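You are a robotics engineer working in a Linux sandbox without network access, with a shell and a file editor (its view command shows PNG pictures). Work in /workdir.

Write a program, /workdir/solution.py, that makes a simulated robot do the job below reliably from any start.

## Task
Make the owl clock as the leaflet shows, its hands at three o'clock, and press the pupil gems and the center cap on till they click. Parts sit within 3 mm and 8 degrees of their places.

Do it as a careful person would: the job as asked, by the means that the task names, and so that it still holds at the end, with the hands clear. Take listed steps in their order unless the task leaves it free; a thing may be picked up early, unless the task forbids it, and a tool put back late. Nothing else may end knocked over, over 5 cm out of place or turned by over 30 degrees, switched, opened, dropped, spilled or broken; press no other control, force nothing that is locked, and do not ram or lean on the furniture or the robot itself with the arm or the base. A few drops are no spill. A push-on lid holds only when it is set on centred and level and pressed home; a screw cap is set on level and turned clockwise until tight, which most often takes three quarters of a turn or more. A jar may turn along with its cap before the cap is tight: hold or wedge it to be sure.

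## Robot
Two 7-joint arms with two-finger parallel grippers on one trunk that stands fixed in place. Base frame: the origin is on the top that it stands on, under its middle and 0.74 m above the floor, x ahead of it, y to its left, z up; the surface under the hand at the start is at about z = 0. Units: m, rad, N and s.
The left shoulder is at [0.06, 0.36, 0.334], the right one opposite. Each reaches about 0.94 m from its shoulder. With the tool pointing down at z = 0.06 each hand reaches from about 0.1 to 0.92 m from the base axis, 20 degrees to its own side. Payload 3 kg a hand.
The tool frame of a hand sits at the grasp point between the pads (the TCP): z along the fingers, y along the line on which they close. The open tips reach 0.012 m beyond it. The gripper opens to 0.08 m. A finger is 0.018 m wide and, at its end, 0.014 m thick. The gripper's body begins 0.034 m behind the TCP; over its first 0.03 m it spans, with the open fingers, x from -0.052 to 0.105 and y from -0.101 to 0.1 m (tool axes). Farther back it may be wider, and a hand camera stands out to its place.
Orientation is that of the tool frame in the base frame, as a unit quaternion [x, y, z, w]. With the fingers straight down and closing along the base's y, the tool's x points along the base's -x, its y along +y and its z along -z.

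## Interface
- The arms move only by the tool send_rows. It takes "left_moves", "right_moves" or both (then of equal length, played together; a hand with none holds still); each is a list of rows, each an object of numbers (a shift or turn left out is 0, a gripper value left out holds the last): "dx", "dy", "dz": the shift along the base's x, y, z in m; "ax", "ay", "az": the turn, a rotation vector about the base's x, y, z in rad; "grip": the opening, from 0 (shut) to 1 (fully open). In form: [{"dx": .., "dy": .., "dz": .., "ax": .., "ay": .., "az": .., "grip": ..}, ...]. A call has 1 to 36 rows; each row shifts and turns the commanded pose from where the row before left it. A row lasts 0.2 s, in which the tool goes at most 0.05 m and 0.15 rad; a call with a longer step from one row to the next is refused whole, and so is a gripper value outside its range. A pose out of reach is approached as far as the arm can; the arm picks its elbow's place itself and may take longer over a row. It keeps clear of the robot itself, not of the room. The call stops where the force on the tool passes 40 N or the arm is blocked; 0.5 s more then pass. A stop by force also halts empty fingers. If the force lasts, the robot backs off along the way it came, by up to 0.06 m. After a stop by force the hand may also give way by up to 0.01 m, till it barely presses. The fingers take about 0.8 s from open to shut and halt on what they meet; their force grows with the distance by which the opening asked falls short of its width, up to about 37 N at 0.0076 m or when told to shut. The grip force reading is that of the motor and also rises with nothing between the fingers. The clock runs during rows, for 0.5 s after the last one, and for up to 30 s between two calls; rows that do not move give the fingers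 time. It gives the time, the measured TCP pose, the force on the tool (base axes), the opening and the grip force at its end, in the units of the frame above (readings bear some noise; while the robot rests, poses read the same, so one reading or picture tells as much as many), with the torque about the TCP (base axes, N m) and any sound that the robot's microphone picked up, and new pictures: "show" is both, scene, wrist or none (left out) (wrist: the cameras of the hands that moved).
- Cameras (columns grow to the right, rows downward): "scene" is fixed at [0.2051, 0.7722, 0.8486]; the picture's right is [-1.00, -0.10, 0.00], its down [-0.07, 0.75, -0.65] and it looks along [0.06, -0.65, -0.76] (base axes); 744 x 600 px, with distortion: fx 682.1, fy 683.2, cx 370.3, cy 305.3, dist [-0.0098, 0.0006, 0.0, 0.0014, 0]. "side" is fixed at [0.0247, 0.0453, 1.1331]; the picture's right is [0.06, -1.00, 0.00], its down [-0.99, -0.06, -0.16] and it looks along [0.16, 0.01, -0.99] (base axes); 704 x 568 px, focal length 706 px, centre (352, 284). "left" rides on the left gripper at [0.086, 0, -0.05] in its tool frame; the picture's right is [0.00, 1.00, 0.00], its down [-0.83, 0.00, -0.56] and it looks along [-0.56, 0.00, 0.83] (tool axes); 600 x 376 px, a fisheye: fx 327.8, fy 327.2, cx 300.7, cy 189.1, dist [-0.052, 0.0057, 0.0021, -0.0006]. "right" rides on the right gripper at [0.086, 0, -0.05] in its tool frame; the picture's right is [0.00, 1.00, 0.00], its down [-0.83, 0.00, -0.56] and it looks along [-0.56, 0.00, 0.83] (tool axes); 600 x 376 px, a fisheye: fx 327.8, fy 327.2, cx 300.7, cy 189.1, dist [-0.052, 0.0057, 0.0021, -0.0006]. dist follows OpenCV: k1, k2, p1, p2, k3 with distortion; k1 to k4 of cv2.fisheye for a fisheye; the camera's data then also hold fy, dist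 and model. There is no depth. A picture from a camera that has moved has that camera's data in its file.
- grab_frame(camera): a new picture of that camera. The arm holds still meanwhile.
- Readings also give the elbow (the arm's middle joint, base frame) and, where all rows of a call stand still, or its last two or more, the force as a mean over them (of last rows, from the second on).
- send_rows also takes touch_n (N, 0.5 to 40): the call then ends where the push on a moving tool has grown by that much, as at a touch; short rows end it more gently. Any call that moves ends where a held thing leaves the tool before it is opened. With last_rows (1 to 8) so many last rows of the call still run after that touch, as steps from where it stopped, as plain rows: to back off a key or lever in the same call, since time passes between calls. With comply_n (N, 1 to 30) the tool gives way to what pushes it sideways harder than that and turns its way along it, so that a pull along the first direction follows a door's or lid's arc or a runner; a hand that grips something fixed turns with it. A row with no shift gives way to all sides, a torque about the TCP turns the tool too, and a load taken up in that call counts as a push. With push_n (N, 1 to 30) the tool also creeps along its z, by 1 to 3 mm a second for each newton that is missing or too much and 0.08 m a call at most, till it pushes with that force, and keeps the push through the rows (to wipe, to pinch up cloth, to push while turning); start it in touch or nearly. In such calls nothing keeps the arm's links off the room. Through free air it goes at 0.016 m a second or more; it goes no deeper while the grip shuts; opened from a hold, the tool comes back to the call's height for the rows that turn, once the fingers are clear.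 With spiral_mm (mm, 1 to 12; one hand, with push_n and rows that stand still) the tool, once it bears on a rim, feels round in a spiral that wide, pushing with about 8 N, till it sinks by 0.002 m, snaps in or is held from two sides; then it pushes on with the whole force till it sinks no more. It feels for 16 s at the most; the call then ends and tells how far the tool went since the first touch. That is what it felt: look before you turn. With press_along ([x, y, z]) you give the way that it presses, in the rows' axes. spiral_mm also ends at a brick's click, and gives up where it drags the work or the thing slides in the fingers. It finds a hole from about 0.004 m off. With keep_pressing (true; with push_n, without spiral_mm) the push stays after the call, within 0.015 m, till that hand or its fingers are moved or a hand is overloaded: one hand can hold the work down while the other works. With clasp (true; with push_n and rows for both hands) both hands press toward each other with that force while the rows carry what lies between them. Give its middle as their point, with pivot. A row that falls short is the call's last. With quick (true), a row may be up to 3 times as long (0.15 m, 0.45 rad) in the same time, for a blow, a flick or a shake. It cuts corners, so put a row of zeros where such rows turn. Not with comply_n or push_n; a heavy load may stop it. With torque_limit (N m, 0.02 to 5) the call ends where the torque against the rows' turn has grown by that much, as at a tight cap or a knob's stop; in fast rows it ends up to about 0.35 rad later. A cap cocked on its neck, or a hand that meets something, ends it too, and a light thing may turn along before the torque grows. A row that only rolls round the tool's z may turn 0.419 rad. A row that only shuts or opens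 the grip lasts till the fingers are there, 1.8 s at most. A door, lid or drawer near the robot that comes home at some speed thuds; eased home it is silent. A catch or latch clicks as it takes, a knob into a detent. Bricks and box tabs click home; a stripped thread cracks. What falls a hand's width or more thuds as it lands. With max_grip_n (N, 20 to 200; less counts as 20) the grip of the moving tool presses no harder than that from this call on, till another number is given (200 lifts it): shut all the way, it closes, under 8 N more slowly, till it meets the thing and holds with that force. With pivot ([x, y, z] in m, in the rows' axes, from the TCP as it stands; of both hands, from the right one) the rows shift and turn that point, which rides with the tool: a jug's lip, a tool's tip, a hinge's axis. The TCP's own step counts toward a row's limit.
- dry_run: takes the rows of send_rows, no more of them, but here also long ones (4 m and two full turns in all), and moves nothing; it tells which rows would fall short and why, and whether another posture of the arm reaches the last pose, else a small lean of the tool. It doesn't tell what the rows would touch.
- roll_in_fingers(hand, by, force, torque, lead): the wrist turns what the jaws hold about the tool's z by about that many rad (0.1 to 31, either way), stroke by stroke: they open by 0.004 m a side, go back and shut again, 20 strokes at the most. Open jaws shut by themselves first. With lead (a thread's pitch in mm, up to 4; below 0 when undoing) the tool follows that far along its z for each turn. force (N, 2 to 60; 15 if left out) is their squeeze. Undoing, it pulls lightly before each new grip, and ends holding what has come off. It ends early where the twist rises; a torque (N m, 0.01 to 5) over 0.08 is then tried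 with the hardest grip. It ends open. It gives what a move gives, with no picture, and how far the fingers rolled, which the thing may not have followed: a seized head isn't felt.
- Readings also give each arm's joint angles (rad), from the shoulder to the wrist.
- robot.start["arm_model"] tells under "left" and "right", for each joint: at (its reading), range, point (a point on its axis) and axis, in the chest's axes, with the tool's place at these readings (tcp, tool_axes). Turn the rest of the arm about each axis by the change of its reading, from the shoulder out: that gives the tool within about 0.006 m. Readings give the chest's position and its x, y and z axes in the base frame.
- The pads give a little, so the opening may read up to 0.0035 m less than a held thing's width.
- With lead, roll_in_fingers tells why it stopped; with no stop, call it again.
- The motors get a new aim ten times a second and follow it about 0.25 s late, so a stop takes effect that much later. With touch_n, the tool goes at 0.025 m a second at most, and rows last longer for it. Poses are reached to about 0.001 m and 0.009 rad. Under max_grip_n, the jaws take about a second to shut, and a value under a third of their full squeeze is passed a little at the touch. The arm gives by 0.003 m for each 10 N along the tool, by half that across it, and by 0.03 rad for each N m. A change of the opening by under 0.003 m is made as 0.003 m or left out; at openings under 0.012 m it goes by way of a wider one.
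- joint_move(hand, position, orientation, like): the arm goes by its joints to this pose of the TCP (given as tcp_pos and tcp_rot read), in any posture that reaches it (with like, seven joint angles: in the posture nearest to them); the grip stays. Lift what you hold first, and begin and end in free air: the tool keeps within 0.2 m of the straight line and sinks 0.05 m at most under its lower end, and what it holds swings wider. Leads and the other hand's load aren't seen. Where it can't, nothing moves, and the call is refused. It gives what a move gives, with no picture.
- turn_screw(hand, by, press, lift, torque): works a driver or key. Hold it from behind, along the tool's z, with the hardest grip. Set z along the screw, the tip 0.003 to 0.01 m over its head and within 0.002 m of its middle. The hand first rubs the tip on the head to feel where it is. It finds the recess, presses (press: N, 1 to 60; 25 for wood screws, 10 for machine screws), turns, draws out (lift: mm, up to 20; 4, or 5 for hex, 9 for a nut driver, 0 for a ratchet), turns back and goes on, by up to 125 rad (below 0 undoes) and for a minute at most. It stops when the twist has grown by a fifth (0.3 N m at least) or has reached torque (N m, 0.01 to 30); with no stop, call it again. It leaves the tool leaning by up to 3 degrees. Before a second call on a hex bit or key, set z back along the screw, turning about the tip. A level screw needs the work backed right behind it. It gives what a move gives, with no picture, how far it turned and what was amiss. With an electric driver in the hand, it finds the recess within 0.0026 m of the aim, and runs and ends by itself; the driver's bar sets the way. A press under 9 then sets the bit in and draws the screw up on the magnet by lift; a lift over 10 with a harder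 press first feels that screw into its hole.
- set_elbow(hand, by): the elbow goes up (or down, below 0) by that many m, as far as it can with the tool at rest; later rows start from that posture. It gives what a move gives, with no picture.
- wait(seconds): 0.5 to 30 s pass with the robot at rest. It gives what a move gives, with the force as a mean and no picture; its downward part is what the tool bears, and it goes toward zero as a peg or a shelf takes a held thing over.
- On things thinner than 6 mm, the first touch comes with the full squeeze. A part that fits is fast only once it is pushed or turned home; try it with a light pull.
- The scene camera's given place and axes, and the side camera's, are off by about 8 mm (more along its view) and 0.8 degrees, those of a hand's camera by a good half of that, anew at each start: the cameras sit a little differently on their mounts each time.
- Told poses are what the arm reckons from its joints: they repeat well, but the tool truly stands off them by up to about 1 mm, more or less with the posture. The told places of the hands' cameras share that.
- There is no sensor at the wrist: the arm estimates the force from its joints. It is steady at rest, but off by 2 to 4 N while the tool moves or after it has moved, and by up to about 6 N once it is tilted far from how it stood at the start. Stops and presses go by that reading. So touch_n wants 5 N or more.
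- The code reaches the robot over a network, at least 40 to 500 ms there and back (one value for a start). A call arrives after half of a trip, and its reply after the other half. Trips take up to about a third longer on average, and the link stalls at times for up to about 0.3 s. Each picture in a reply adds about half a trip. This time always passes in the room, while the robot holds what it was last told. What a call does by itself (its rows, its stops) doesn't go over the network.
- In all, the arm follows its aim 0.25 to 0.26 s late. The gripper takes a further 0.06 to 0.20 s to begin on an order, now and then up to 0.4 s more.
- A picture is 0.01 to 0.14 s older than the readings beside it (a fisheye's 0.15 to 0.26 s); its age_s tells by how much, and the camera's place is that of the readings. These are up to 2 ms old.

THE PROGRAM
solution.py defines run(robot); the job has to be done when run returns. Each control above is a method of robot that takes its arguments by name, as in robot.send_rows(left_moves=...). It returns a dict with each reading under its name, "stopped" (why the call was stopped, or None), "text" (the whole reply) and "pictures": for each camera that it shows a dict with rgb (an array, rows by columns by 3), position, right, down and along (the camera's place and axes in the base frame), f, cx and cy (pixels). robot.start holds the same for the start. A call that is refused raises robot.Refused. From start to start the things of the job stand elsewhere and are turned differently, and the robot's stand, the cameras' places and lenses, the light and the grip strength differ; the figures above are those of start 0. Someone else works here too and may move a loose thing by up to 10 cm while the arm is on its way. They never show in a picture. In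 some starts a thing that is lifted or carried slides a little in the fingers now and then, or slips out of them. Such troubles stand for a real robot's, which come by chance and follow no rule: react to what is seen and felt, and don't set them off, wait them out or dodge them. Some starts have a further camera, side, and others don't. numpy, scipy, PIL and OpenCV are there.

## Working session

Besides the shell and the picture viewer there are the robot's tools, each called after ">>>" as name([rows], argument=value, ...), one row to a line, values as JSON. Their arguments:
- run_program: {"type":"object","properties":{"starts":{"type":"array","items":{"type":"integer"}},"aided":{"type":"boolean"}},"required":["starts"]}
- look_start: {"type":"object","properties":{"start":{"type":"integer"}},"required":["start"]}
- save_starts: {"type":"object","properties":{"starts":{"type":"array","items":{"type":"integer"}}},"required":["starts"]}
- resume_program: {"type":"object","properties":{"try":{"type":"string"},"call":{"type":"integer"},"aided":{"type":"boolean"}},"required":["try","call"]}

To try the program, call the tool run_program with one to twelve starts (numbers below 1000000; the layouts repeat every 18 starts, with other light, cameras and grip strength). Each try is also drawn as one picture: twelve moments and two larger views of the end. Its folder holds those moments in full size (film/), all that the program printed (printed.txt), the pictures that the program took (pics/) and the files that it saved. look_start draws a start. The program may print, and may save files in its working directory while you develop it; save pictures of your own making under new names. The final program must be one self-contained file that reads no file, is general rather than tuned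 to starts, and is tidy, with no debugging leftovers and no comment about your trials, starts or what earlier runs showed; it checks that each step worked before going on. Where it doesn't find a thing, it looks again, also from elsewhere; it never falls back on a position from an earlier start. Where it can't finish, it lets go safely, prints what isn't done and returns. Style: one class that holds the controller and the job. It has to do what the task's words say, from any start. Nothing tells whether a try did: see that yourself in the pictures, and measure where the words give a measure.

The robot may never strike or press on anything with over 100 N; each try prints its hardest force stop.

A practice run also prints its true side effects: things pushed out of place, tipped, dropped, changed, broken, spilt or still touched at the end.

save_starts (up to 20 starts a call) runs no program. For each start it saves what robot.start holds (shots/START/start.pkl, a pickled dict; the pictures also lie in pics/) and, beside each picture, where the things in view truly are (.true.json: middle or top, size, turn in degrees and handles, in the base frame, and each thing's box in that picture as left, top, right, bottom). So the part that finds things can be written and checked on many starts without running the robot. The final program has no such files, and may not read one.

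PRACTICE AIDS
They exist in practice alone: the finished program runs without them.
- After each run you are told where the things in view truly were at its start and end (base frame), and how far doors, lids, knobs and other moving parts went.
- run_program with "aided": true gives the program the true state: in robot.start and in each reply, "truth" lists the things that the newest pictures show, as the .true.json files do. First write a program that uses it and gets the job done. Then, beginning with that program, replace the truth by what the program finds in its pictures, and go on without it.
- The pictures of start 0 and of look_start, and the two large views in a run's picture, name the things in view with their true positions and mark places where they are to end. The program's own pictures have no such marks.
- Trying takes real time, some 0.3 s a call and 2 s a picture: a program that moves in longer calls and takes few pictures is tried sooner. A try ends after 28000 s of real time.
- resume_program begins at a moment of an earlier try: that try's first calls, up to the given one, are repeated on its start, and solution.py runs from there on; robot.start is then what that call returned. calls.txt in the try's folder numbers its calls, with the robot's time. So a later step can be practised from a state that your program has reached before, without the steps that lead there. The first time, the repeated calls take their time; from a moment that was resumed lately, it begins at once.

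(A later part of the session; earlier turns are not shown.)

```bash
cd /workdir && cat src/82_look.py src/85_job.py src/99_run.py
```

```text
    # ------------------------------------------------------------------ looking

    def look(self, place, distance, hands=HANDS, unlike=(), slant=0.4):
        """A picture of a place, from a side and with a turn of the hand unlike those of earlier pictures; or None."""
        heading, pitch, far = self.lattice(HEADINGS, [-0.1, 0.15, 0.4, 0.7], [distance, distance + 0.06]).T
        poses = self.stances(heading, pitch)
        gaze = poses[:, :3, :3] @ GAZE
        poses[:, :3, 3] = place - gaze * far[:, None] - poses[:, :3, :3] @ LENS
        poses[:, 2, 3] = np.maximum(poses[:, 2, 3], TRAVEL_HEIGHT)
        costs = 2 * np.abs(np.arccos(-gaze[:, 2]) - slant) + 8 * (far - distance)
        for earlier in unlike:
            costs += 8 * np.maximum(0.5 - np.arccos(np.clip(gaze @ earlier.told[:3, 2], -1, 1)), 0)
            costs += 0.5 * np.maximum(poses[:, :3, 1] @ earlier.tool[:3, 1], 0)
        ways = []
        for hand in [self.active] if self.held else hands:
            angles, strain = self.postures(hand, poses)
            effort = 0.1 * np.abs(angles - self.joints(hand)).max(1) if hand == self.active else 0.6
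            ways += [Record(total=total, hand=hand, above=angles[k], pose=poses[k])
                     for k, total in enumerate(costs + strain + effort) if np.isfinite(total)]
        for _ in ways[:6]:
            way = min(ways, key=lambda way: way.total + self.setbacks(way.hand, way.pose))
            if self.reach(way):
                return self.snap(way.hand)
        return None

    def find_owl(self, hands=HANDS):
        """Looks for the owl from several places; the picture that shows it, or None."""
        pictures = []
        for y in (0.05 if self.owl is None else self.owl[1, 3], 0.2, -0.1, 0.35, -0.25):
            picture = self.look(np.array([0.32, y, 0.0]), 0.4, hands, pictures[-1:], 0.15)
            if picture is not None:
                pictures.append(picture)
                if self.spot_owl(picture):
                    return picture
        return None

    def calibrate(self, hand):
        """Measures how a camera sits on its hand, from four sides of the owl."""
        for _ in range(4):
            pictures = []
            for distance, slant in ((0.2, 0.3), (0.16, 0.55), (0.16, 0.55), (0.17, 0.4)):
                pictures += filter(None, [self.look(self.placed(self.owl, [0.02, 0, 0]), distance, [hand], pictures, slant)])
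            if len(pictures) > 2 and self.spot_owl(pictures[-1]):
                start = self.laid(self.owl, DIAL_TOP)
                fit = self.fit(self.body, start, pictures, FLAT, (20, 12, 6, 3, 2, 2), calibrate=True)
                if min(np.mean(np.abs(misses) < 1) for misses in fit.misses) > 0.6:
                    self.owl = fit.pose
                    return True
            self.mount[hand] = np.zeros(6)
            self.find_owl([hand])
        return False

    def survey(self):
        """Finds the owl and the board, calibrates both cameras and takes stock of the parts."""
        first = self.find_owl(["left"])
        if first is None:
            return False
        self.spot_board([first])
        for hand, side in zip(HANDS, (1, -1)):
            if not self.calibrate(hand):
                return False
            places = self.board.pose[:3, 3] + np.array([[-0.05, 0, 0], [0, 0.22 * side, 0]])
            pictures = list(filter(None, [self.look(place, 0.36, [hand], slant=0.15) for place in places]))
            if hand == "left":
                self.spot_board(pictures)
            for picture in pictures:
                self.balance(picture)
                self.notice(picture)
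        return True

    def search(self, name, near):
        """Looks for a missing part, first near a place and then all over the table, twice."""
        places = [near] + [self.board.pose[:3, 3] + [x, y, 0] for x in (0.02, -0.19) for y in (0, 0.25, -0.25)]
        seen = [[] for _ in places]
        for least in (0.25, 0.05):
            for place, pictures in zip(places, seen):
                picture = self.look(place * [1, 1, 0], 0.28, unlike=pictures, slant=0.2)
                if picture is not None:
                    pictures.append(picture)
                    self.keep_track(picture, least)
                    if self.loose(name):
                        return

    def keep_track(self, picture, least=0.4):
        """Brings the owl and the loose parts up to date with a picture."""
        in_view = self.sample(1 - self.blind(picture), self.project(picture, self.owl[None, None, :3, 3])).any()
        if in_view and not self.fit_owl([picture], self.owl):
            self.spot_owl(picture)
        self.notice(picture, least)

    def inspect(self, part):
        """Measures how a part lies from two close views; forgets it if it isn't there."""
        blobs, pictures, least = [], [], max(0.7 - 0.1 * self.doubts(part.pose), 0.5)
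        for _ in range(4):
            place = blobs[-1].place if blobs else self.placed(part.pose, part.kind.middle)
            picture = self.look(place, 0.18, [pictures[0].hand] if len(pictures) == 1 else HANDS, pictures)
            if picture is None:
                continue
            pictures.append(picture)
            near = sorted(self.blobs(picture, part.kind, part), key=lambda blob: np.linalg.norm(blob.place - place))
            blobs = blobs[-1:] + near[:1] if near and np.linalg.norm(near[0].place - place) < 0.13 else []
            if len(blobs) == 2:
                fit = self.recognise(part.kind, blobs, part)
                if fit.support > least:
                    part.pose, part.flat = fit.pose, fit.flat
                    self.keep_track(picture)
                    return True
            elif not blobs and len(pictures) > 1:
                break
        self.doubted.append(part.pose[:3, 3])
        self.forget(part)
        return False

    def seated(self, part, step, picture):
        """Whether the picture shows the part home on its seat."""
        if picture is None or not self.fit_owl([picture], self.owl):
            return False
        seat = self.owl @ self.seat(step)
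        fit = self.fit_part(part, seat, [picture], np.array([0.4 * MM, 0.4 * MM, 3 * MM, 0.02, 0.02, 0.1]), (6, 3, 2))
        off = self.offset(seat, fit.pose)
        return fit.support > 0.6 and np.linalg.norm(off[:3]) < 2.2 * MM and np.linalg.norm(off[3:]) < 0.09

    def confirm(self, part, step):
        """Checks a part that was just put on, if need be from another side too, and counts it as fitted if it is home."""
        first = self.snap(self.active)
        if self.seated(part, step, first) or self.seated(part, step, self.look(part.pose[:3, 3], 0.18, unlike=[first], slant=0.6)):
            part.step, part.pose = step, self.owl @ self.seat(step)
        return part.step is step

    # ------------------------------------------------------------------ handling a part

    def approach(self, hand, goal, stride=0.02, touch=12):
        """Moves on till a touch, and makes up for part of what the tool stood off."""
        self.aim[hand] = self.moved(self.aim[hand], 0.6 * self.offset(self.aim[hand], self.tool(hand))[:3])
        return self.glide(hand, goal, stride, touch_n=touch)

    def push(self, hand, force, **options):
        self.send(hand, [{}] * 10, push_n=force, press_along=(-UP).tolist(), **options)

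    def holding(self):
        return self.held is not None and abs(self.opening(self.active) + SQUEEZE - self.held.width) < 4 * MM

    def pick(self, part, grasp):
        """Takes the part, watching it on the way down, and lifts it; true if it is held as planned."""
        hand = grasp.hand
        if not self.reach(grasp):
            return False
        self.jaws(hand, grasp.width + 2 * JAW_GAP)
        planned, pictures = part.pose, []
        back = UP - grasp.pose[:3, 1] * grasp.pose[2, 1]
        slack = FLAT if part.flat else ANY_WAY * [1, 1, 0.4, 0.15, 0.15, 1]
        for height in (0.06, 0.025, 0):
            goal = self.moved(part.pose @ np.linalg.inv(planned) @ grasp.pose, back * height)
            if not (self.approach(hand, goal) if pictures else self.glide(hand, goal)):
                self.failures.append((hand, grasp.pose))
                return False
            pictures.append(self.snap(hand))
            fit = self.fit_part(part, self.pose([*part.pose[:2, 3], planned[2, 3]], planned[:3, :3]), pictures, slack, (12, 6, 3, 2))
            if np.mean(np.abs(fit.misses[-1]) < 1) < 0.5 and height:
                return False
            part.pose = fit.pose
        steady = slack * [1, 1, 0.01 if part.flat else 1, 3, 3, 1]
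        before = self.fit_part(part, part.pose, pictures[-1:], steady, (4, 2))
        self.jaws(hand, 0)
        picture = self.snap(hand)
        if picture.opening < 4 * MM:
            self.let_go(hand, grasp.width)
            return False
        inward = np.linalg.inv(picture.tool)
        self.held, part.width, part.hold = part, picture.opening + SQUEEZE, inward @ part.pose if part.flat else grasp.hold
        after = self.fit_part(part, picture.tool @ part.hold, [picture], steady, (8, 5, 3, 2))
        if min(before.support, after.support) > 0.4:
            part.hold = inward @ self.moved(after.pose, part.pose[:3, 3] - before.pose[:3, 3])
        part.sight = inward @ self.fit_part(part, after.pose, [picture], SLIDE, (3, 2), picture.tool[:3, :3]).pose
        self.glide(hand, self.moved(self.aim[hand], back * 0.03), 0.01)
        self.rise(hand)
        return self.holding() and abs(part.width - grasp.width) < 3 * MM

    def let_go(self, hand, width):
        """Opens the fingers a little from this width and lifts them clear."""
        if self.held:
            self.held.pose, self.held = self.tool(hand) @ self.held.hold, None
        self.jaws(hand, width + 2 * JAW_GAP)
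        self.glide(hand, self.moved(self.aim[hand], UP * 0.049), 0.025)

    def follow_hold(self, picture):
        """Measures whether the held part has slid in the fingers, and takes that into account; true if it has."""
        part = self.held
        fit = self.fit_part(part, picture.tool @ part.sight, [picture], SLIDE, (14, 8, 4, 2), picture.tool[:3, :3])
        sight = np.linalg.inv(picture.tool) @ fit.pose
        ray = (part.sight[:3, 3] - LENS) / np.linalg.norm(part.sight[:3, 3] - LENS)
        slid = self.offset(self.moved(part.sight, part.sight[:3, :3] @ part.kind.middle), self.moved(sight, sight[:3, :3] @ part.kind.middle))
        plain = np.r_[slid[:3] - 0.65 * ray * (ray @ slid[:3]), slid[3:] * part.kind.area ** 0.5 * 0.4]
        if fit.support < 0.55 or np.linalg.norm(plain) < 0.9 * MM:
            return False
        part.hold, part.sight = sight @ np.linalg.inv(part.sight) @ part.hold, sight
        return True

    def lay(self, step):
        """Lays the held part down on a clear place of the board or, failing that, on whatever is under it."""
        hand, part = self.active, self.held
        for _ in range(5):
            ways = self.ways(hand, self.layings(part, part, step, self.clearings(part))) if self.holding() else []
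            if ways and self.reach(ways[0]) and self.holding():
                picture = self.snap(hand)
                if not self.follow_hold(picture) and self.glide(hand, self.moved(ways[0].pose, UP * 0.05), 0.02):
                    self.approach(hand, self.moved(ways[0].pose, UP * 0.01))
                    self.approach(hand, self.moved(ways[0].pose, -UP * 2 * MM), 0.003, 6)
                    if self.offset(ways[0].pose, self.tool(hand))[2] < 8 * MM:
                        break
                    self.failures.append((hand, ways[0].pose))
        else:
            if self.holding():
                self.approach(hand, self.moved(self.aim[hand], UP * (TIP - self.aim[hand][2, 3])), touch=8)
        self.let_go(hand, part.width)

    def put_on(self, step):
        """Sets the held part on its pegs, pushes it home and lets go; true if it went there."""
        hand, part = self.active, self.held
        for _ in range(4):
            ways = self.ways(hand, self.seatings(part, part, step)) if self.holding() else []
            if ways and self.reach(ways[0]) and self.insert(step, np.linalg.inv(self.owl) @ ways[0].pose @ part.hold):
                self.let_go(hand, part.width)
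                return True
        return False

    def insert(self, step, seat):
        """Lines the held part up with a seat on the owl, by eye and if need be by feel, and pushes it down there."""
        hand, part, pictures = self.active, self.held, []
        entry = step.peg * MM - seat[2, 3]

        def tool(height):
            return self.moved(self.owl @ seat @ np.linalg.inv(part.hold), UP * height)

        def short():
            return self.offset(tool(0), self.tool(hand))[2]

        for height in (0.05, entry + 0.014):
            if not self.glide(hand, tool(height), 0.02) or not self.holding():
                return False
            pictures.append(self.snap(hand))
            self.follow_hold(pictures[-1])
            if not self.fit_owl(pictures, self.owl):
                self.find_owl()
                return False
        self.clicked = False
        for height in (entry + 0.007, entry + 0.002):
            if not self.approach(hand, tool(height)) and (self.state["stopped"] or not self.holding()):
                return False
        self.approach(hand, tool(-1.5 * MM), 0.003, 10)
        if self.holding() and short() > (4 if step.click else 1.8) * MM:
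            self.push(hand, 12, spiral_mm=3.5)
        if self.holding() and step.click and short() < 5 * MM and not self.clicked:
            self.push(hand, PRESS_FORCE)
        if self.holding() and short() < 2.5 * MM:
            return True
        self.glide(hand, self.moved(self.aim[hand], UP * (entry + 0.015)), 0.015)
        return False

    def press(self, part, step):
        """Presses a part on its seat with the shut fingertips till it clicks."""
        for _ in range(2):
            poses = self.stances(HEADINGS, 0)
            poses[:, :3, 3] = self.placed(self.owl @ self.seat(step), UP * (part.kind.skin[:, 2].max() + TIP))
            ways = self.ways(self.active, [Record(pose=pose, cost=0.1 * (1 + pose[0, 0])) for pose in poses])
            if not self.clicked and ways and self.reach(ways[0]):
                self.jaws(self.active, 0)
                self.approach(self.active, self.moved(ways[0].pose, UP * 8 * MM))
                self.approach(self.active, self.moved(ways[0].pose, -UP * MM), 0.003, 8)
                self.push(self.active, 30)
                self.glide(self.active, self.moved(self.aim[self.active], UP * 0.049), 0.025)

    def drag(self, part, step):
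        """Slides a part that no grasp fits to a better place, under the shut fingertips; false if there is no way to."""
        start, terrain, ends = part.pose, self.terrain(part.pose[:3, 3], part), []
        for shift in self.solid(self.circle(55, count=12), 0):
            track = np.array([self.moved(start, shift * share) for share in np.linspace(0.15, 1.15, 8)])
            if self.headroom(terrain, track, part.kind.skin, MM).min() > -2 * MM:
                part.pose = self.moved(start, shift)
                grasp = self.plan(part, step, 2)
                ends.append((grasp.total if grasp else 10, shift))
        part.pose = start
        heading, pitch, roll = self.lattice(HEADINGS, PITCHES[:-1], [0, -0.25, 0.25]).T
        poses = self.stances(heading, pitch, roll)
        edge = np.c_[-PAD * np.sign(pitch), -PAD * np.sign(roll), np.full(len(poses), TIP)]
        poses[:, :3, 3] = self.placed(start, UP * WALL) - np.einsum("nij,nj->ni", poses[:, :3, :3], edge)
        for _, shift in sorted(ends, key=lambda end: end[0])[:4]:
            after = poses + self.pose(shift) - np.eye(4)
            free = np.flatnonzero(np.minimum(*[self.gripper_room(terrain, at, -JAW_GAP) for at in (poses, after)]) > 3 * MM)
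            ways = [way for hand in HANDS * bool(len(free)) for way in self.ways(hand, [
                Record(pose=poses[k], cost=strain + abs(pitch[k]) + 2 * abs(roll[k]))
                for k, strain in zip(free, self.postures(hand, after[free])[1]) if np.isfinite(strain)])]
            way = min(ways, key=lambda way: way.total, default=None)
            if way and self.reach(way):
                self.jaws(way.hand, 0)
                self.glide(way.hand, self.moved(way.pose, UP * 0.025), 0.02)
                self.approach(way.hand, self.moved(way.pose, -UP * 2 * MM), 0.004, 6)
                rows = self.rows(way.hand, self.moved(self.aim[way.hand], shift), 0.004)
                self.send(way.hand, rows, push_n=8, press_along=(-UP).tolist())
                self.rise(way.hand)
                part.pose = self.moved(start, shift)
                return True
        return False

    # ------------------------------------------------------------------ the job

    def do_step(self, step):
        """Brings one part to its seat, by way of the board if need be; true once it is seen there."""
        near, detour = self.owl[:3, 3], 2.0
        for _ in range(14):
            if not self.loose(step.name):
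                self.search(step.name, near)
            if not self.loose(step.name):
                return False
            goal = self.placed(self.owl, self.seat(step)[:3, 3])
            part = min(self.loose(step.name), key=lambda part: np.linalg.norm(part.pose[:3, 3] - goal))
            if self.inspect(part):
                grasp = self.plan(part, step, detour)
                if grasp is None:
                    self.drag(part, step)
                elif self.pick(part, grasp) and grasp.final and self.put_on(step):
                    if step.click and not self.clicked:
                        self.press(part, step)
                    if self.confirm(part, step):
                        part.fast = self.clicked or not step.click
                        return True
                elif self.held:
                    self.lay(step)
                    detour += 2
            near = part.pose[:3, 3]
        return False

    def unfinished(self):
        """The steps whose parts have not clicked, or that no view of the owl shows on their seats."""
        unseen, pictures = [part for part in self.parts if part.step], []
        for _ in range(4):
            if unseen:
                picture = self.look(unseen[0].pose[:3, 3], 0.2, unlike=pictures, slant=0.5)
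                pictures += filter(None, [picture])
                unseen = [part for part in unseen if not self.seated(part, part.step, picture)]
        done = [part.step for part in self.parts if part.step and part.fast and all(part is not other for other in unseen)]
        return [step for step in STEPS if step not in done]

    def build(self):
        """Does the leaflet's steps in their order, checks the clock and takes the hands away."""
        if self.survey():
            for step in STEPS:
                if not self.do_step(step):
                    break
        left = self.unfinished()
        print("Not done: " + ", ".join(step.name for step in left) if left else "The owl clock is made.")
        for hand in HANDS:
            self.park(hand)


def run(robot):
    OwlClock(robot).build()
```

```bash
cd /workdir && cat dev/log.py dev/brief.sh dev/dv.py; ls runs
```

```text
import pickle,sys,copy,traceback,time
np.set_printoptions(precision=1,suppress=True,linewidth=200)
NM={'wing':'owl wing','foot':'owl foot','beak':'owl beak','yellow eye':'yellow eye disc','teal eye':'teal eye disc','gem':'pupil gem','hour hand':'hour hand','minute hand':'minute hand','cap':'center cap'}
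class Spy:
    def __init__(s,r,d): s.r=r; s.d=d; s.start=r.start; s.Refused=r.Refused; s.n=0
    def __getattr__(s,name):
        def call(**k):
            s.n+=1
            try: r=getattr(s.r,name)(**k)
            except s.r.Refused as e: s.d.log('REFUSED',name,e); raise
            if r.get('truth'): s.d.truth=r['truth']
            if 'fall' in r.get('text','') and 'short' in r['text']: s.d.log('SHORT',r['text'][-200:].replace('\n',' / '))
            if r.get('stopped') or r.get('heard'): s.d.log('REPLY',name,(r.get('stopped') or '')[:90],r.get('heard') or '')
            return r
        return call
class Dev(OwlClock):
    def __init__(s,robot):
        s.f=open('log.txt','w'); s.dump=[]; s.truth=None; s.depth=0
        super().__init__(Spy(robot,s))
    def log(s,*a): print('%4.0f #%d'%(s.state['time_s'],s.robot.n)+' '*s.depth,*a,file=s.f,flush=True)
    def snap(s,hand):
        p=super().snap(hand); p.n=len(s.dump)
        q=copy.copy(p); q.rgb=np.round(p.rgb).astype(np.uint8); q.by=sys._getframe(1).f_code.co_name; q.truth=s.truth
        q.state=dict(owl=s.owl,mount=copy.deepcopy(s.mount),gains=dict(s.gains),leaflet=s.leaflet,wall=s.wall,board=s.board,held=[i for i,x in enumerate(s.parts) if x is s.held],parts=[{k:(tuple(v) if isinstance(v,Step) else v) for k,v in vars(x).items() if k!='kind'} for x in s.parts])
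        s.dump.append(q); return p
    def fit(s,model,pose,pictures,slack,*a,**k):
        f=super().fit(model,pose,pictures,slack,*a,**k); who=sys._getframe(1).f_code.co_name; up=sys._getframe(2).f_code.co_name
        if who!='best':
            e=s.offset(pose,f.pose)
            if up in('pick','follow_hold'): e=np.r_[e[:3]@pictures[-1].tool[:3,:3],e[3:]@pictures[-1].tool[:3,:3]]
            s.log('fit',up,'owl' if model is s.body else model[0][0],[p.n for p in pictures],'s%.2f n%d'%(f.support,f.points),e[:3]*1e3,np.degrees(e[3:]))
        return f
    def send(s,hand,rows,goal=None,**k):
        ok=super().send(hand,rows,goal,**k)
        if k or not ok or 'grip' in rows[0]:
            e=s.offset(goal,s.tool(hand)) if goal is not None else np.zeros(6)
            s.log('send',hand[0],ok,' '.join('%s=%s'%(a[:5],b) for a,b in k.items() if a!='press_along') or 'grip'*('grip' in rows[0]),'z%.1f'%(s.tool(hand)[2,3]*1e3),e[:3]*1e3,np.degrees(e[3:]),'F%s'%np.array(s.state[hand+'_ft_force']),'w%.1f'%(s.opening(hand)*1e3))
        return ok
def show(v):
    if isinstance(v,Record):
        if hasattr(v,'above'): return 'way(%s %s tot%.1f g%.1f w%.0f at%s z%s yaw%.0f)'%(v.hand,getattr(v,'final',''),v.total,getattr(v,'cost',0),getattr(v,'width',0)*1e3,(v.pose[:3,3]*1e3).round(),np.round(v.pose[:3,2],2).tolist(),np.degrees(OwlClock.heading(v.pose@np.diag([-1,1,-1,1]))))
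        if hasattr(v,'name'): return '%s%s h%.0f l%.0f%s'%(v.name,v.pose[:3,3]*1e3,np.degrees(OwlClock.heading(v.pose)),np.degrees(OwlClock.lean(v.pose)),'' if v.flat else ' TILTED')
        if hasattr(v,'rgb'): return 'pic%d'%v.n
        if hasattr(v,'support'): return 'fit s%.2f %s'%(v.support,getattr(v,'flat',''))
    return str(v[0]) if isinstance(v,tuple) else str(v)[:40] if not isinstance(v,(np.ndarray,list)) else '..'
def wrap(name):
    base=getattr(OwlClock,name)
    def f(s,*a,**k):
        s.depth+=1; r=base(s,*a,**k); s.depth-=1
        if not(name in('reach','look') and r or name=='follow_hold' and not r): s.log(name.upper(),*[show(x) for x in a[:1] if name!='recognise'],'->',show(r))
        if name=='calibrate': s.log('mount',s.mount[a[0]]*1e3)
        if name=='survey': s.log([show(p) for p in s.parts],s.leaflet)
        return r
    setattr(Dev,name,f)
for n in 'reach look find_owl calibrate survey search forget inspect plan pick lay put_on insert seated do_step recognise follow_hold drag press unfinished'.split():
    if hasattr(OwlClock,n): wrap(n)
def run(robot):
    d=Dev(robot)
    try: d.build()
    except Exception: traceback.print_exc(); d.log(traceback.format_exc())
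    finally: pickle.dump(d.dump,open('dump.pkl','wb'))
#!/bin/bash
# short view of a run's log
grep -E "PLAN|PICK.*False|LAY|PUT_ON|INSERT.*False|SEATED.*False|DO_STEP.*False|REFUSED|REACH|SEARCH|FORGET|FIND_OWL|DRAG|PRESS|FOLLOW|spira|heard|snap|thud|SHORT|UNFIN|Error|INSPECT.*False|blocked|left the|40 N" $1/log.txt | sed -e 's/  */ /g' | cut -c1-${2:-170}
# dev helpers on top of the production core
import sys,os; sys.path[:0]=['/workdir','/tmp']
os.system('cd /workdir; cat src/[0-8]*.py > /tmp/core.py')
from lib import *
from core import *
import core
np.set_printoptions(precision=2,suppress=True,linewidth=170)
class R: pass
def clock(s=1):
    r=R(); r.start=start(s); return OwlClock(r)
def load(run):
    S,T=pickle.load(open(f'/workdir/runs/{run}/shots.pkl','rb')); o=clock()
    P=[]
    for s in S:
        p=o.picture(s['cam'],s['hand'],s['tool'],s['opening']); p.tag=s['tag']; p.truth=s['truth']; P.append(p)
    return o,P,T
def overlay(o,p,model,pose,k=3,crop=None,reach=2,blind=None,gam=0.8):
    b=o.blind(p) if blind is None else blind
    pts,n,e=o.edges(p,model,pose,reach,b); uv=o.project(p,pts)
    im=(255*(p.rgb/255)**gam).astype(np.uint8)
    if crop: 
        c=o.project(p,pose[:3,3]); M=np.array([[k,0,crop/2-k*c[0]],[0,k,crop/2-k*c[1]]]); size=(crop,crop)
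    else: M=np.array([[k,0,0],[0,k,0]],float); size=(int(600*k),int(376*k))
    im=cv2.warpAffine(im,M,size,flags=cv2.INTER_CUBIC); bb=cv2.warpAffine(b,M,size)
    im[(cv2.dilate(bb,np.ones((3,3)))-bb)>0]=(0,120,255)
    for u,nn,ee in zip(uv,n,e):
        ok=abs(ee-u@nn)<1; x=M@[*u,1]
        if 0<=x[0]<size[0]-1 and 0<=x[1]<size[1]-1: im[int(x[1]):int(x[1])+2,int(x[0]):int(x[0])+2]=(0,255,0) if ok else (255,255,255)
    return im
def sheet(ims,n,name='/tmp/v/a.png'):
    ims=list(ims)
    while len(ims)%n: ims.append(ims[0]*0)
    save(name,np.vstack([np.hstack(ims[i:i+n]) for i in range(0,len(ims),n)]))
RUNS=['005_start1','007_start8','007_start6','007_start17','007_start10','007_start5']
def dump(run):
    import glob
    d=glob.glob(f'/workdir/runs/{run}*')[0] if not run.startswith('/') else run
    class U(pickle.Unpickler):
        def find_class(s,m,n): return super().find_class(m,n)
    D=U(open(d+'/dump.pkl','rb')).load(); o=clock(int(d.split('start')[-1])%18)
    for p in D: p.rgb=p.rgb.astype(np.float32)
    return o,D
def restore(o,p):
    st=p.state; o.owl=st['owl']; o.mount=dict(st['mount']); o.gains=dict(st['gains']); o.leaflet=st['leaflet']; o.wall=st['wall']; o.board=st['board']
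    o.parts=[Record(kind=o.kinds[x['name']],**x) for x in st['parts']]; o.held=o.parts[st['held'][0]] if st['held'] else None
    for x in o.parts: x.step=x.step and Step(*x.step)
def crop(o,p,x,k=4,size=300,gam=0.6):
    c=o.project(p,np.array(x)); M=np.array([[k,0,size/2-k*c[0]],[0,k,size/2-k*c[1]]])
    return cv2.warpAffine((255*(p.rgb/255)**gam).astype(np.uint8),M,(size,size),flags=cv2.INTER_CUBIC)
002_start0
003_start5
004_start5
005_start1
006_start1
007_start10
007_start17
007_start5
007_start6
007_start8
008_start3
009_start3
010_start0
010_start3
```

```bash
cd /workdir && grep -nE "hour|minute|cap" runs/010_start3/log.txt | cut -c1-140 | head -30; awk '/DO_STEP gem/{c++} c>=2' runs/010_start3/log.txt | sed -e 's/  */ /g' | cut -c1-170 | grep -v "fit keep\|fit fit_owl" | head -130
```

```text
27:  71 #44 ['wing[ 422.9 -328.     8.9] h-81 l0', 'foot[166.4 -71.9   8.9] h69 l0', 'beak[ 319.4 -170.6    9. ] h19 l0', 'yellow eye[ 395. 
323: 605 #431  INSPECT hour hand[ 212.4 -137.2    8.3] h-18 l0 -> True
324: 605 #431  PLAN hour hand[ 212.4 -137.2    8.3] h-18 l0 -> way(left True tot0.6 g0.5 w18 at[ 212. -137.   23.] z[-0.0, -0.0, -1.0] yaw-1
335: 632 #451  PICK hour hand[ 213.3 -137.3    8.3] h-18 l0 -> True
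343: 644 #461   INSERT hour hand -> True
345: 646 #463  PUT_ON hour hand -> True
348: 647 #465  SEATED hour hand[293.9 -21.4  34.1] h-94 l0 -> True
349: 647 #465 DO_STEP hour hand -> True
351: 659 #474  INSPECT minute hand[ 240.7 -326.2    8.4] h77 l0 -> True
352: 659 #474  PLAN minute hand[ 240.7 -326.2    8.4] h77 l0 -> way(left True tot2.3 g2.0 w18 at[ 241. -326.   25.] z[-0.2, -0.22, -0.96] ya
363: 679 #490  PICK minute hand[ 239.9 -326.8    8.2] h78 l0 -> True
372: 692 #501   INSERT minute hand -> True
374: 694 #503  PUT_ON minute hand -> True
377: 695 #505  SEATED minute hand[294.4 -21.5  43.1] h-4 l0 -> True
378: 695 #505 DO_STEP minute hand -> True
380: 705 #512  INSPECT cap[ 374.5 -234.1    8.5] h6 l0 -> True
381: 705 #512  PLAN cap[ 374.5 -234.1    8.5] h6 l0 -> way(left True tot0.6 g0.5 w16 at[ 374. -234.   23.] z[0.0, 0.0, -1.0] yaw-54)
392: 721 #528  PICK cap[ 374.7 -234.2    8.3] h6 l0 -> True
401: 732 #538   INSERT cap -> True
403: 734 #540  PUT_ON cap -> True
406: 735 #542  SEATED cap[293.8 -21.4  52.8] h41 l0 -> False
409: 741 #545  SEATED cap[293.8 -21.4  52.8] h41 l0 -> True
410: 741 #545 DO_STEP cap -> True
428: 744 #548  SEATED hour hand[292.8 -21.5  34.6] h-94 l0 -> True
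431: 744 #548  SEATED minute hand[292.8 -21.5  43.6] h-4 l0 -> False
434: 744 #548  SEATED cap[292.8 -21.5  52.6] h-4 l0 -> False
452: 750 #551  SEATED minute hand[292.7 -21.6  43.5] h-4 l0 -> True
455: 750 #551  SEATED cap[292.7 -21.6  52.5] h-4 l0 -> False
464: 756 #554  SEATED cap[292.9 -21.4  52.8] h-4 l0 -> False
467: 767 #560  SEATED cap[292.7 -21.5  52.2] h-4 l0 -> False
 594 #424 DO_STEP gem -> True
 605 #431 RECOGNISE -> fit s0.98 True
 605 #431 INSPECT hour hand[ 212.4 -137.2 8.3] h-18 l0 -> True
 605 #431 PLAN hour hand[ 212.4 -137.2 8.3] h-18 l0 -> way(left True tot0.6 g0.5 w18 at[ 212. -137. 23.] z[-0.0, -0.0, -1.0] yaw-18)
 618 #437 send l True grip z114.8 [ 0.1 0.4 -0.2] [-0.2 0. 0.1] F[-0.7 0. -0.1] w27.4
 620 #440 fit pick red [102] s0.99 n108 [-0.7 0.1 0. ] [ 0. -0. -0.]
 623 #441 send l True touch=12 z47.8 [-0.1 0. -0.5] [-0.2 0. 0. ] F[-1. -0.1 1. ] w27.4
 624 #443 fit pick red [102, 103] s0.99 n230 [-0.2 0. 0.1] [ 0. -0.1 -0. ]
 626 #444 send l True touch=12 z23.2 [-0.3 0.3 0. ] [-0.1 0.1 0. ] F[ 0.1 -0.1 0.5] w27.4
 627 #446 fit pick red [102, 103, 104] s0.98 n355 [-0.1 0. 0.1] [ 0. -0.1 -0.1]
 627 #446 fit pick red [104] s0.97 n124 [-0.3 0.1 -0. ] [ 0. -0.2 -0.1]
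 628 #447 send l True grip z23.4 [-0.3 0.2 0.2] [-0.2 0.1 0. ] F[ 0.1 -0.1 0.6] w16.9
 629 #449 fit pick red [105] s1.00 n84 [-0. -0.3 0. ] [ 0.1 -0. -0.1]
 629 #449 fit pick red [105] s1.00 n85 [ 0.5 0. -0.6] [0.1 0. 0.1]
 632 #451 PICK hour hand[ 213.3 -137.3 8.3] h-18 l0 -> True
 636 #455 fit follow_hold red [106] s0.95 n79 [-0.1 -0.1 -0.7] [-0.2 0.2 0. ]
 636 #455 fit insert owl [106] s0.99 n485 [0.3 0.1 0.2] [0. 0. 0.1]
 639 #458 fit follow_hold red [107] s0.87 n73 [-0.8 0. 0. ] [-0. 0. 0.]
 639 #458 fit insert owl [106, 107] s0.99 n932 [0. 0. 0.1] [0. 0. 0.]
 640 #459 send l True touch=12 z83.9 [ 0.2 0.2 -0.4] [-0.2 0.2 -0.2] F[-0.3 -1.3 0.7] w16.9
 641 #460 send l True touch=12 z79.0 [ 0.1 0.1 -0.3] [-0.2 0.2 -0.2] F[-0.7 -1.1 -0.1] w16.9
 644 #461 send l True touch=10 z49.2 [ 0.5 -0.2 0.6] [-0.2 0.2 -0.1] F[-1.2 0.9 4.3] w16.9
 644 #461 INSERT hour hand -> True
 645 #462 send l True grip z48.1 [ 0.4 -0.1 -0.5] [-0.2 0.2 -0.2] F[-0.8 -0.2 0.5] w27.9
 646 #463 PUT_ON hour hand -> True
 647 #465 fit seated owl [108] s0.99 n423 [ 0.1 -0.1 0.1] [0.1 0. 0. ]
 647 #465 fit seated red [108] s0.75 n85 [ 0.2 -0.3 -0.2] [-0.2 0.6 -0.3]
 647 #465 SEATED hour hand[293.9 -21.4 34.1] h-94 l0 -> True
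 647 #465 DO_STEP hour hand -> True
 659 #474 RECOGNISE -> fit s0.96 True
 659 #474 INSPECT minute hand[ 240.7 -326.2 8.4] h77 l0 -> True
 659 #474 PLAN minute hand[ 240.7 -326.2 8.4] h77 l0 -> way(left True tot2.3 g2.0 w18 at[ 241. -326. 25.] z[-0.2, -0.22, -0.96] yaw-133)
 666 #476 send l True grip z115.5 [-0.4 0.3 0.5] [-0.1 0. 0. ] F[ 0.5 3.1 -0.9] w27.9
 668 #479 fit pick blue [111] s0.90 n155 [-0.5 -0.2 0.6] [-0. 0. -0.1]
 670 #480 send l True touch=12 z50.1 [-0.2 -0.1 0. ] [-0.1 0. -0. ] F[-0.2 1.5 1. ] w27.9
 671 #482 fit pick blue [111, 112] s0.83 n309 [-0.2 0.1 0.4] [ 0. 0.1 -0.2]
 673 #483 send l True touch=12 z25.2 [0.6 0.1 0. ] [-0.2 0. -0.1] F[-0.4 1.1 0.7] w27.9
 674 #485 fit pick blue [111, 112, 113] s0.67 n389 [-0.1 -0.1 0.3] [ 0.1 0.1 -0.1]
 674 #485 fit pick blue [113] s0.36 n74 [-0.6 -0.1 0.2] [-0. -0.3 -0.3]
 676 #486 send l True grip z25.2 [0.6 0.2 0. ] [-0.2 0. -0.1] F[-0.5 1.1 0.8] w16.0
 677 #488 fit pick blue [114] s0.43 n73 [-1.5 0. 0.5] [-0.4 -0.3 0. ]
 677 #488 fit pick blue [114] s0.45 n75 [-0.1 0. 0.3] [-0.1 -0.1 -0.2]
 679 #490 PICK minute hand[ 239.9 -326.8 8.2] h78 l0 -> True
 686 #495 fit follow_hold blue [115] s0.77 n131 [ 1.4 0.3 -1. ] [ 0.6 -0.2 0.6]
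 686 #495 fit insert owl [115] s0.98 n327 [-0.2 -0.2 -0.1] [ 0.1 -0.1 -0.1]
 688 #498 fit follow_hold blue [116] s0.83 n143 [ 1.8 0.2 -0.7] [0.6 0.1 0.7]
 688 #498 FOLLOW_HOLD pic116 -> True
 688 #498 fit insert owl [115, 116] s0.98 n633 [-0. 0.1 -0.1] [ 0.1 -0.1 -0. ]
 689 #499 send l True touch=12 z85.4 [-0.4 0.3 -0.3] [ 0.1 -0.3 -0.1] F[0.7 0.1 0.1] w16.0
 690 #500 send l True touch=12 z81.1 [-0.2 -0.4 0.4] [ 0.1 -0.3 -0.1] F[ 0.4 -0.1 -0.5] w16.0
 692 #501 send l True touch=10 z60.0 [ 0.9 -0.2 1. ] [ 0.1 -0.3 -0.1] F[-0.2 0.8 3.8] w16.0
 692 #501 INSERT minute hand -> True
 693 #502 send l True grip z58.9 [-0.1 -0.5 -0.1] [ 0.1 -0.3 -0.1] F[0.5 0.2 1.2] w27.0
 694 #503 PUT_ON minute hand -> True
 695 #505 fit seated owl [117] s0.98 n317 [ 0.2 -0.1 -0.1] [ 0.1 -0.1 0. ]
 695 #505 fit seated blue [117] s0.78 n145 [-0.3 -0. -0.3] [ 0. -0.9 3.9]
 695 #505 SEATED minute hand[294.4 -21.5 43.1] h-4 l0 -> True
 695 #505 DO_STEP minute hand -> True
 705 #512 RECOGNISE -> fit s0.82 True
 705 #512 INSPECT cap[ 374.5 -234.1 8.5] h6 l0 -> True
 705 #512 PLAN cap[ 374.5 -234.1 8.5] h6 l0 -> way(left True tot0.6 g0.5 w16 at[ 374. -234. 23.] z[0.0, 0.0, -1.0] yaw-54)
 708 #514 send l True grip z115.0 [ 0.5 0.4 -0. ] [ 0. 0.1 -0.1] F[-0.4 0. 0.5] w27.0
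 710 #517 fit pick gold [120] s0.87 n55 [-0.1 0.1 0.1] [0. 0. 0.]
 712 #518 send l True touch=12 z48.4 [0.4 0.3 0.2] [ 0.1 0.2 -0.1] F[-1. 1.1 0.9] w27.0
 714 #520 fit pick gold [120, 121] s0.87 n123 [0. 0.1 0. ] [0. 0. 0.]
 716 #521 send l True touch=12 z23.3 [ 0.2 -0.4 -0. ] [ 0. 0.1 -0.1] F[ 0.1 -0.5 1.5] w27.0
 716 #523 fit pick gold [120, 121, 122] s0.90 n209 [-0.2 -0. 0.1] [ 0. 0. -0.]
 716 #523 fit pick gold [122] s0.90 n82 [-0.2 -0. -0. ] [-0. 0. -0.]
 718 #524 send l True grip z23.3 [ 0.1 -0.3 -0. ] [ 0. 0.1 -0.1] F[ 0.1 -0.6 1.5] w14.8
 719 #526 fit pick gold [123] s1.00 n43 [-0.3 -0.5 -0. ] [-0. 0. -0.]
 719 #526 fit pick gold [123] s1.00 n43 [-0.3 0. 0.3] [-0. 0.2 0. ]
 721 #528 PICK cap[ 374.7 -234.2 8.3] h6 l0 -> True
 726 #532 fit follow_hold gold [124] s0.77 n34 [-0.8 -0.1 1.2] [-0. 0.9 0. ]
 726 #532 fit insert owl [124] s0.95 n314 [ 0.1 -0.2 -0.2] [-0.1 -0. 0. ]
 728 #535 fit follow_hold gold [125] s0.69 n31 [-0.9 0. 1. ] [0. 0.7 0. ]
 728 #535 fit insert owl [124, 125] s0.94 n624 [-0.1 0.2 -0.1] [-0.1 -0. 0. ]
 729 #536 send l True touch=12 z84.1 [-0.2 -0.3 0.2] [-0.2 -0.2 -0.1] F[0.4 0.5 0.1] w14.8
 730 #537 send l True touch=12 z78.6 [-0.3 -0.1 -0.3] [-0.1 -0.1 -0.1] F[0.3 0.6 0.6] w14.8
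 730 #538 REPLY send_rows snap
 732 #538 send l True touch=10 z67.8 [ 0.1 -0.1 1.6] [-0. -0.1 -0.3] F[-0.1 2.9 5.2] w14.8
 732 #538 INSERT cap -> True
 733 #539 send l True grip z67.7 [ 0. -0.1 1.5] [-0. -0.1 -0.3] F[0.7 0.6 0.3] w25.8
 734 #540 PUT_ON cap -> True
 735 #542 fit seated owl [126] s0.92 n330 [-0.6 0. -0.1] [-0.1 -0. -0.1]
 735 #542 fit seated gold [126] s0.35 n24 [ 0. -0.1 0.1] [-0. 0. -0.]
 735 #542 SEATED cap[293.8 -21.4 52.8] h41 l0 -> False
 741 #545 fit seated owl [127] s0.99 n368 [-0.1 0.2 -0.1] [ 0.1 -0. 0. ]
 741 #545 fit seated gold [127] s0.60 n32 [-0. -0. 0.1] [ 0. -0. -0.]
 741 #545 SEATED cap[293.8 -21.4 52.8] h41 l0 -> True
 741 #545 DO_STEP cap -> True
 744 #548 fit seated owl [128] s1.00 n323 [-0. -0.3 -0.2] [-0.1 -0.1 -0. ]
 744 #548 fit seated purple [128] s0.90 n137 [-0.2 0. -1.1] [-0.6 0.2 -0.2]
 744 #548 SEATED wing[301.1 -97.8 33.5] h-2 l0 -> True
 744 #548 fit seated owl [128] s1.00 n321 [ 0. -0. -0.2] [-0.1 -0.1 -0. ]
 744 #548 fit seated pink [128] s0.83 n101 [-0.2 -0.2 -0.3] [0.4 0.1 1.3]
 744 #548 SEATED foot[222.1 13.9 33.3] h-4 l0 -> True
 744 #548 fit seated owl [128] s1.00 n322 [ 0. -0. -0.2] [-0.1 -0.1 0. ]
 744 #548 fit seated orange [128] s0.97 n118 [0.1 0.2 1.2] [ 0. -0.4 -0. ]
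 744 #548 SEATED beak[365.1 -26.9 33.5] h-4 l0 -> True
 744 #548 fit seated owl [128] s1.00 n323 [-0. -0. -0.2] [-0.1 -0.1 0. ]
 744 #548 fit seated yellow [128] s0.00 n0 [0. 0. 0.] [0. 0. 0.]
 744 #548 SEATED yellow eye[404.2 4.3 33.5] h-4 l0 -> False
 744 #548 fit seated owl [128] s1.00 n322 [-0. 0. -0.2] [-0.1 -0.1 0. ]
 744 #548 fit seated teal [128] s1.00 n105 [-0.1 -0.2 -0.2] [ 0. -0.1 -0. ]
 744 #548 SEATED teal eye[399.1 -63.5 33.6] h-4 l0 -> True
 744 #548 fit seated owl [128] s1.00 n323 [ 0. -0. -0.2] [-0.1 -0.1 -0. ]
 744 #548 fit seated red [128] s0.94 n32 [-0. -0. -0.5] [ 0. -0. 3.7]
 744 #548 SEATED hour hand[292.8 -21.5 34.6] h-94 l0 -> True
 744 #548 fit seated owl [128] s1.00 n322 [-0. 0. -0.2] [-0.1 -0.1 -0. ]
 744 #548 fit seated blue [128] s0.89 n73 [-0.2 -0.2 2.3] [ 0.3 -0. 4.3]
 744 #548 SEATED minute hand[292.8 -21.5 43.6] h-4 l0 -> False
 744 #548 fit seated owl [128] s1.00 n322 [ 0. -0. -0.2] [-0.1 -0.1 0. ]
 744 #548 fit seated gold [128] s0.44 n23 [-0.3 0. -0.5] [-0. 0. -0.]
 744 #548 SEATED cap[292.8 -21.5 52.6] h-4 l0 -> False
 744 #548 fit seated owl [128] s1.00 n323 [-0. 0. -0.2] [-0.1 -0.1 -0. ]
 744 #548 fit seated dark [128] s0.00 n0 [0. 0. 0.] [0. 0. 0.]
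 744 #548 SEATED gem[404.2 4.3 42.5] h-4 l0 -> False
 744 #548 fit seated owl [128] s1.00 n322 [ 0. 0. -0.2] [-0.1 -0.1 -0. ]
 744 #548 fit seated dark [128] s1.00 n55 [-0.1 0.1 0.5] [ 0. 0. -0.]
 744 #548 SEATED gem[399.1 -63.5 42.6] h-4 l0 -> True
 744 #548 fit seated owl [128] s1.00 n323 [-0. -0. -0.2] [-0.1 -0.1 0. ]
 744 #548 fit seated purple [128] s0.00 n0 [0. 0. 0.] [0. 0. 0.]
 744 #548 SEATED wing[312.3 52.7 33.4] h-6 l0 -> False
 744 #548 fit seated owl [128] s1.00 n323 [ 0. -0. -0.2] [-0.1 -0.1 -0. ]
 744 #548 fit seated pink [128] s0.82 n99 [-0. -0.2 -0.4] [-0.5 0.2 0.4]
 744 #548 SEATED foot[217.6 -46. 33.4] h-4 l0 -> True
 750 #551 fit seated owl [129] s0.99 n312 [-0.1 -0.1 -0.3] [-0. -0. -0.]
 750 #551 fit seated yellow [129] s1.00 n101 [ 0.2 0.2 -0.1] [-0. 0.1 0. ]
 750 #551 SEATED yellow eye[404. 4.1 33.3] h-4 l0 -> True
 750 #551 fit seated owl [129] s0.98 n315 [-0. 0. -0.3] [-0. -0. 0.]
```

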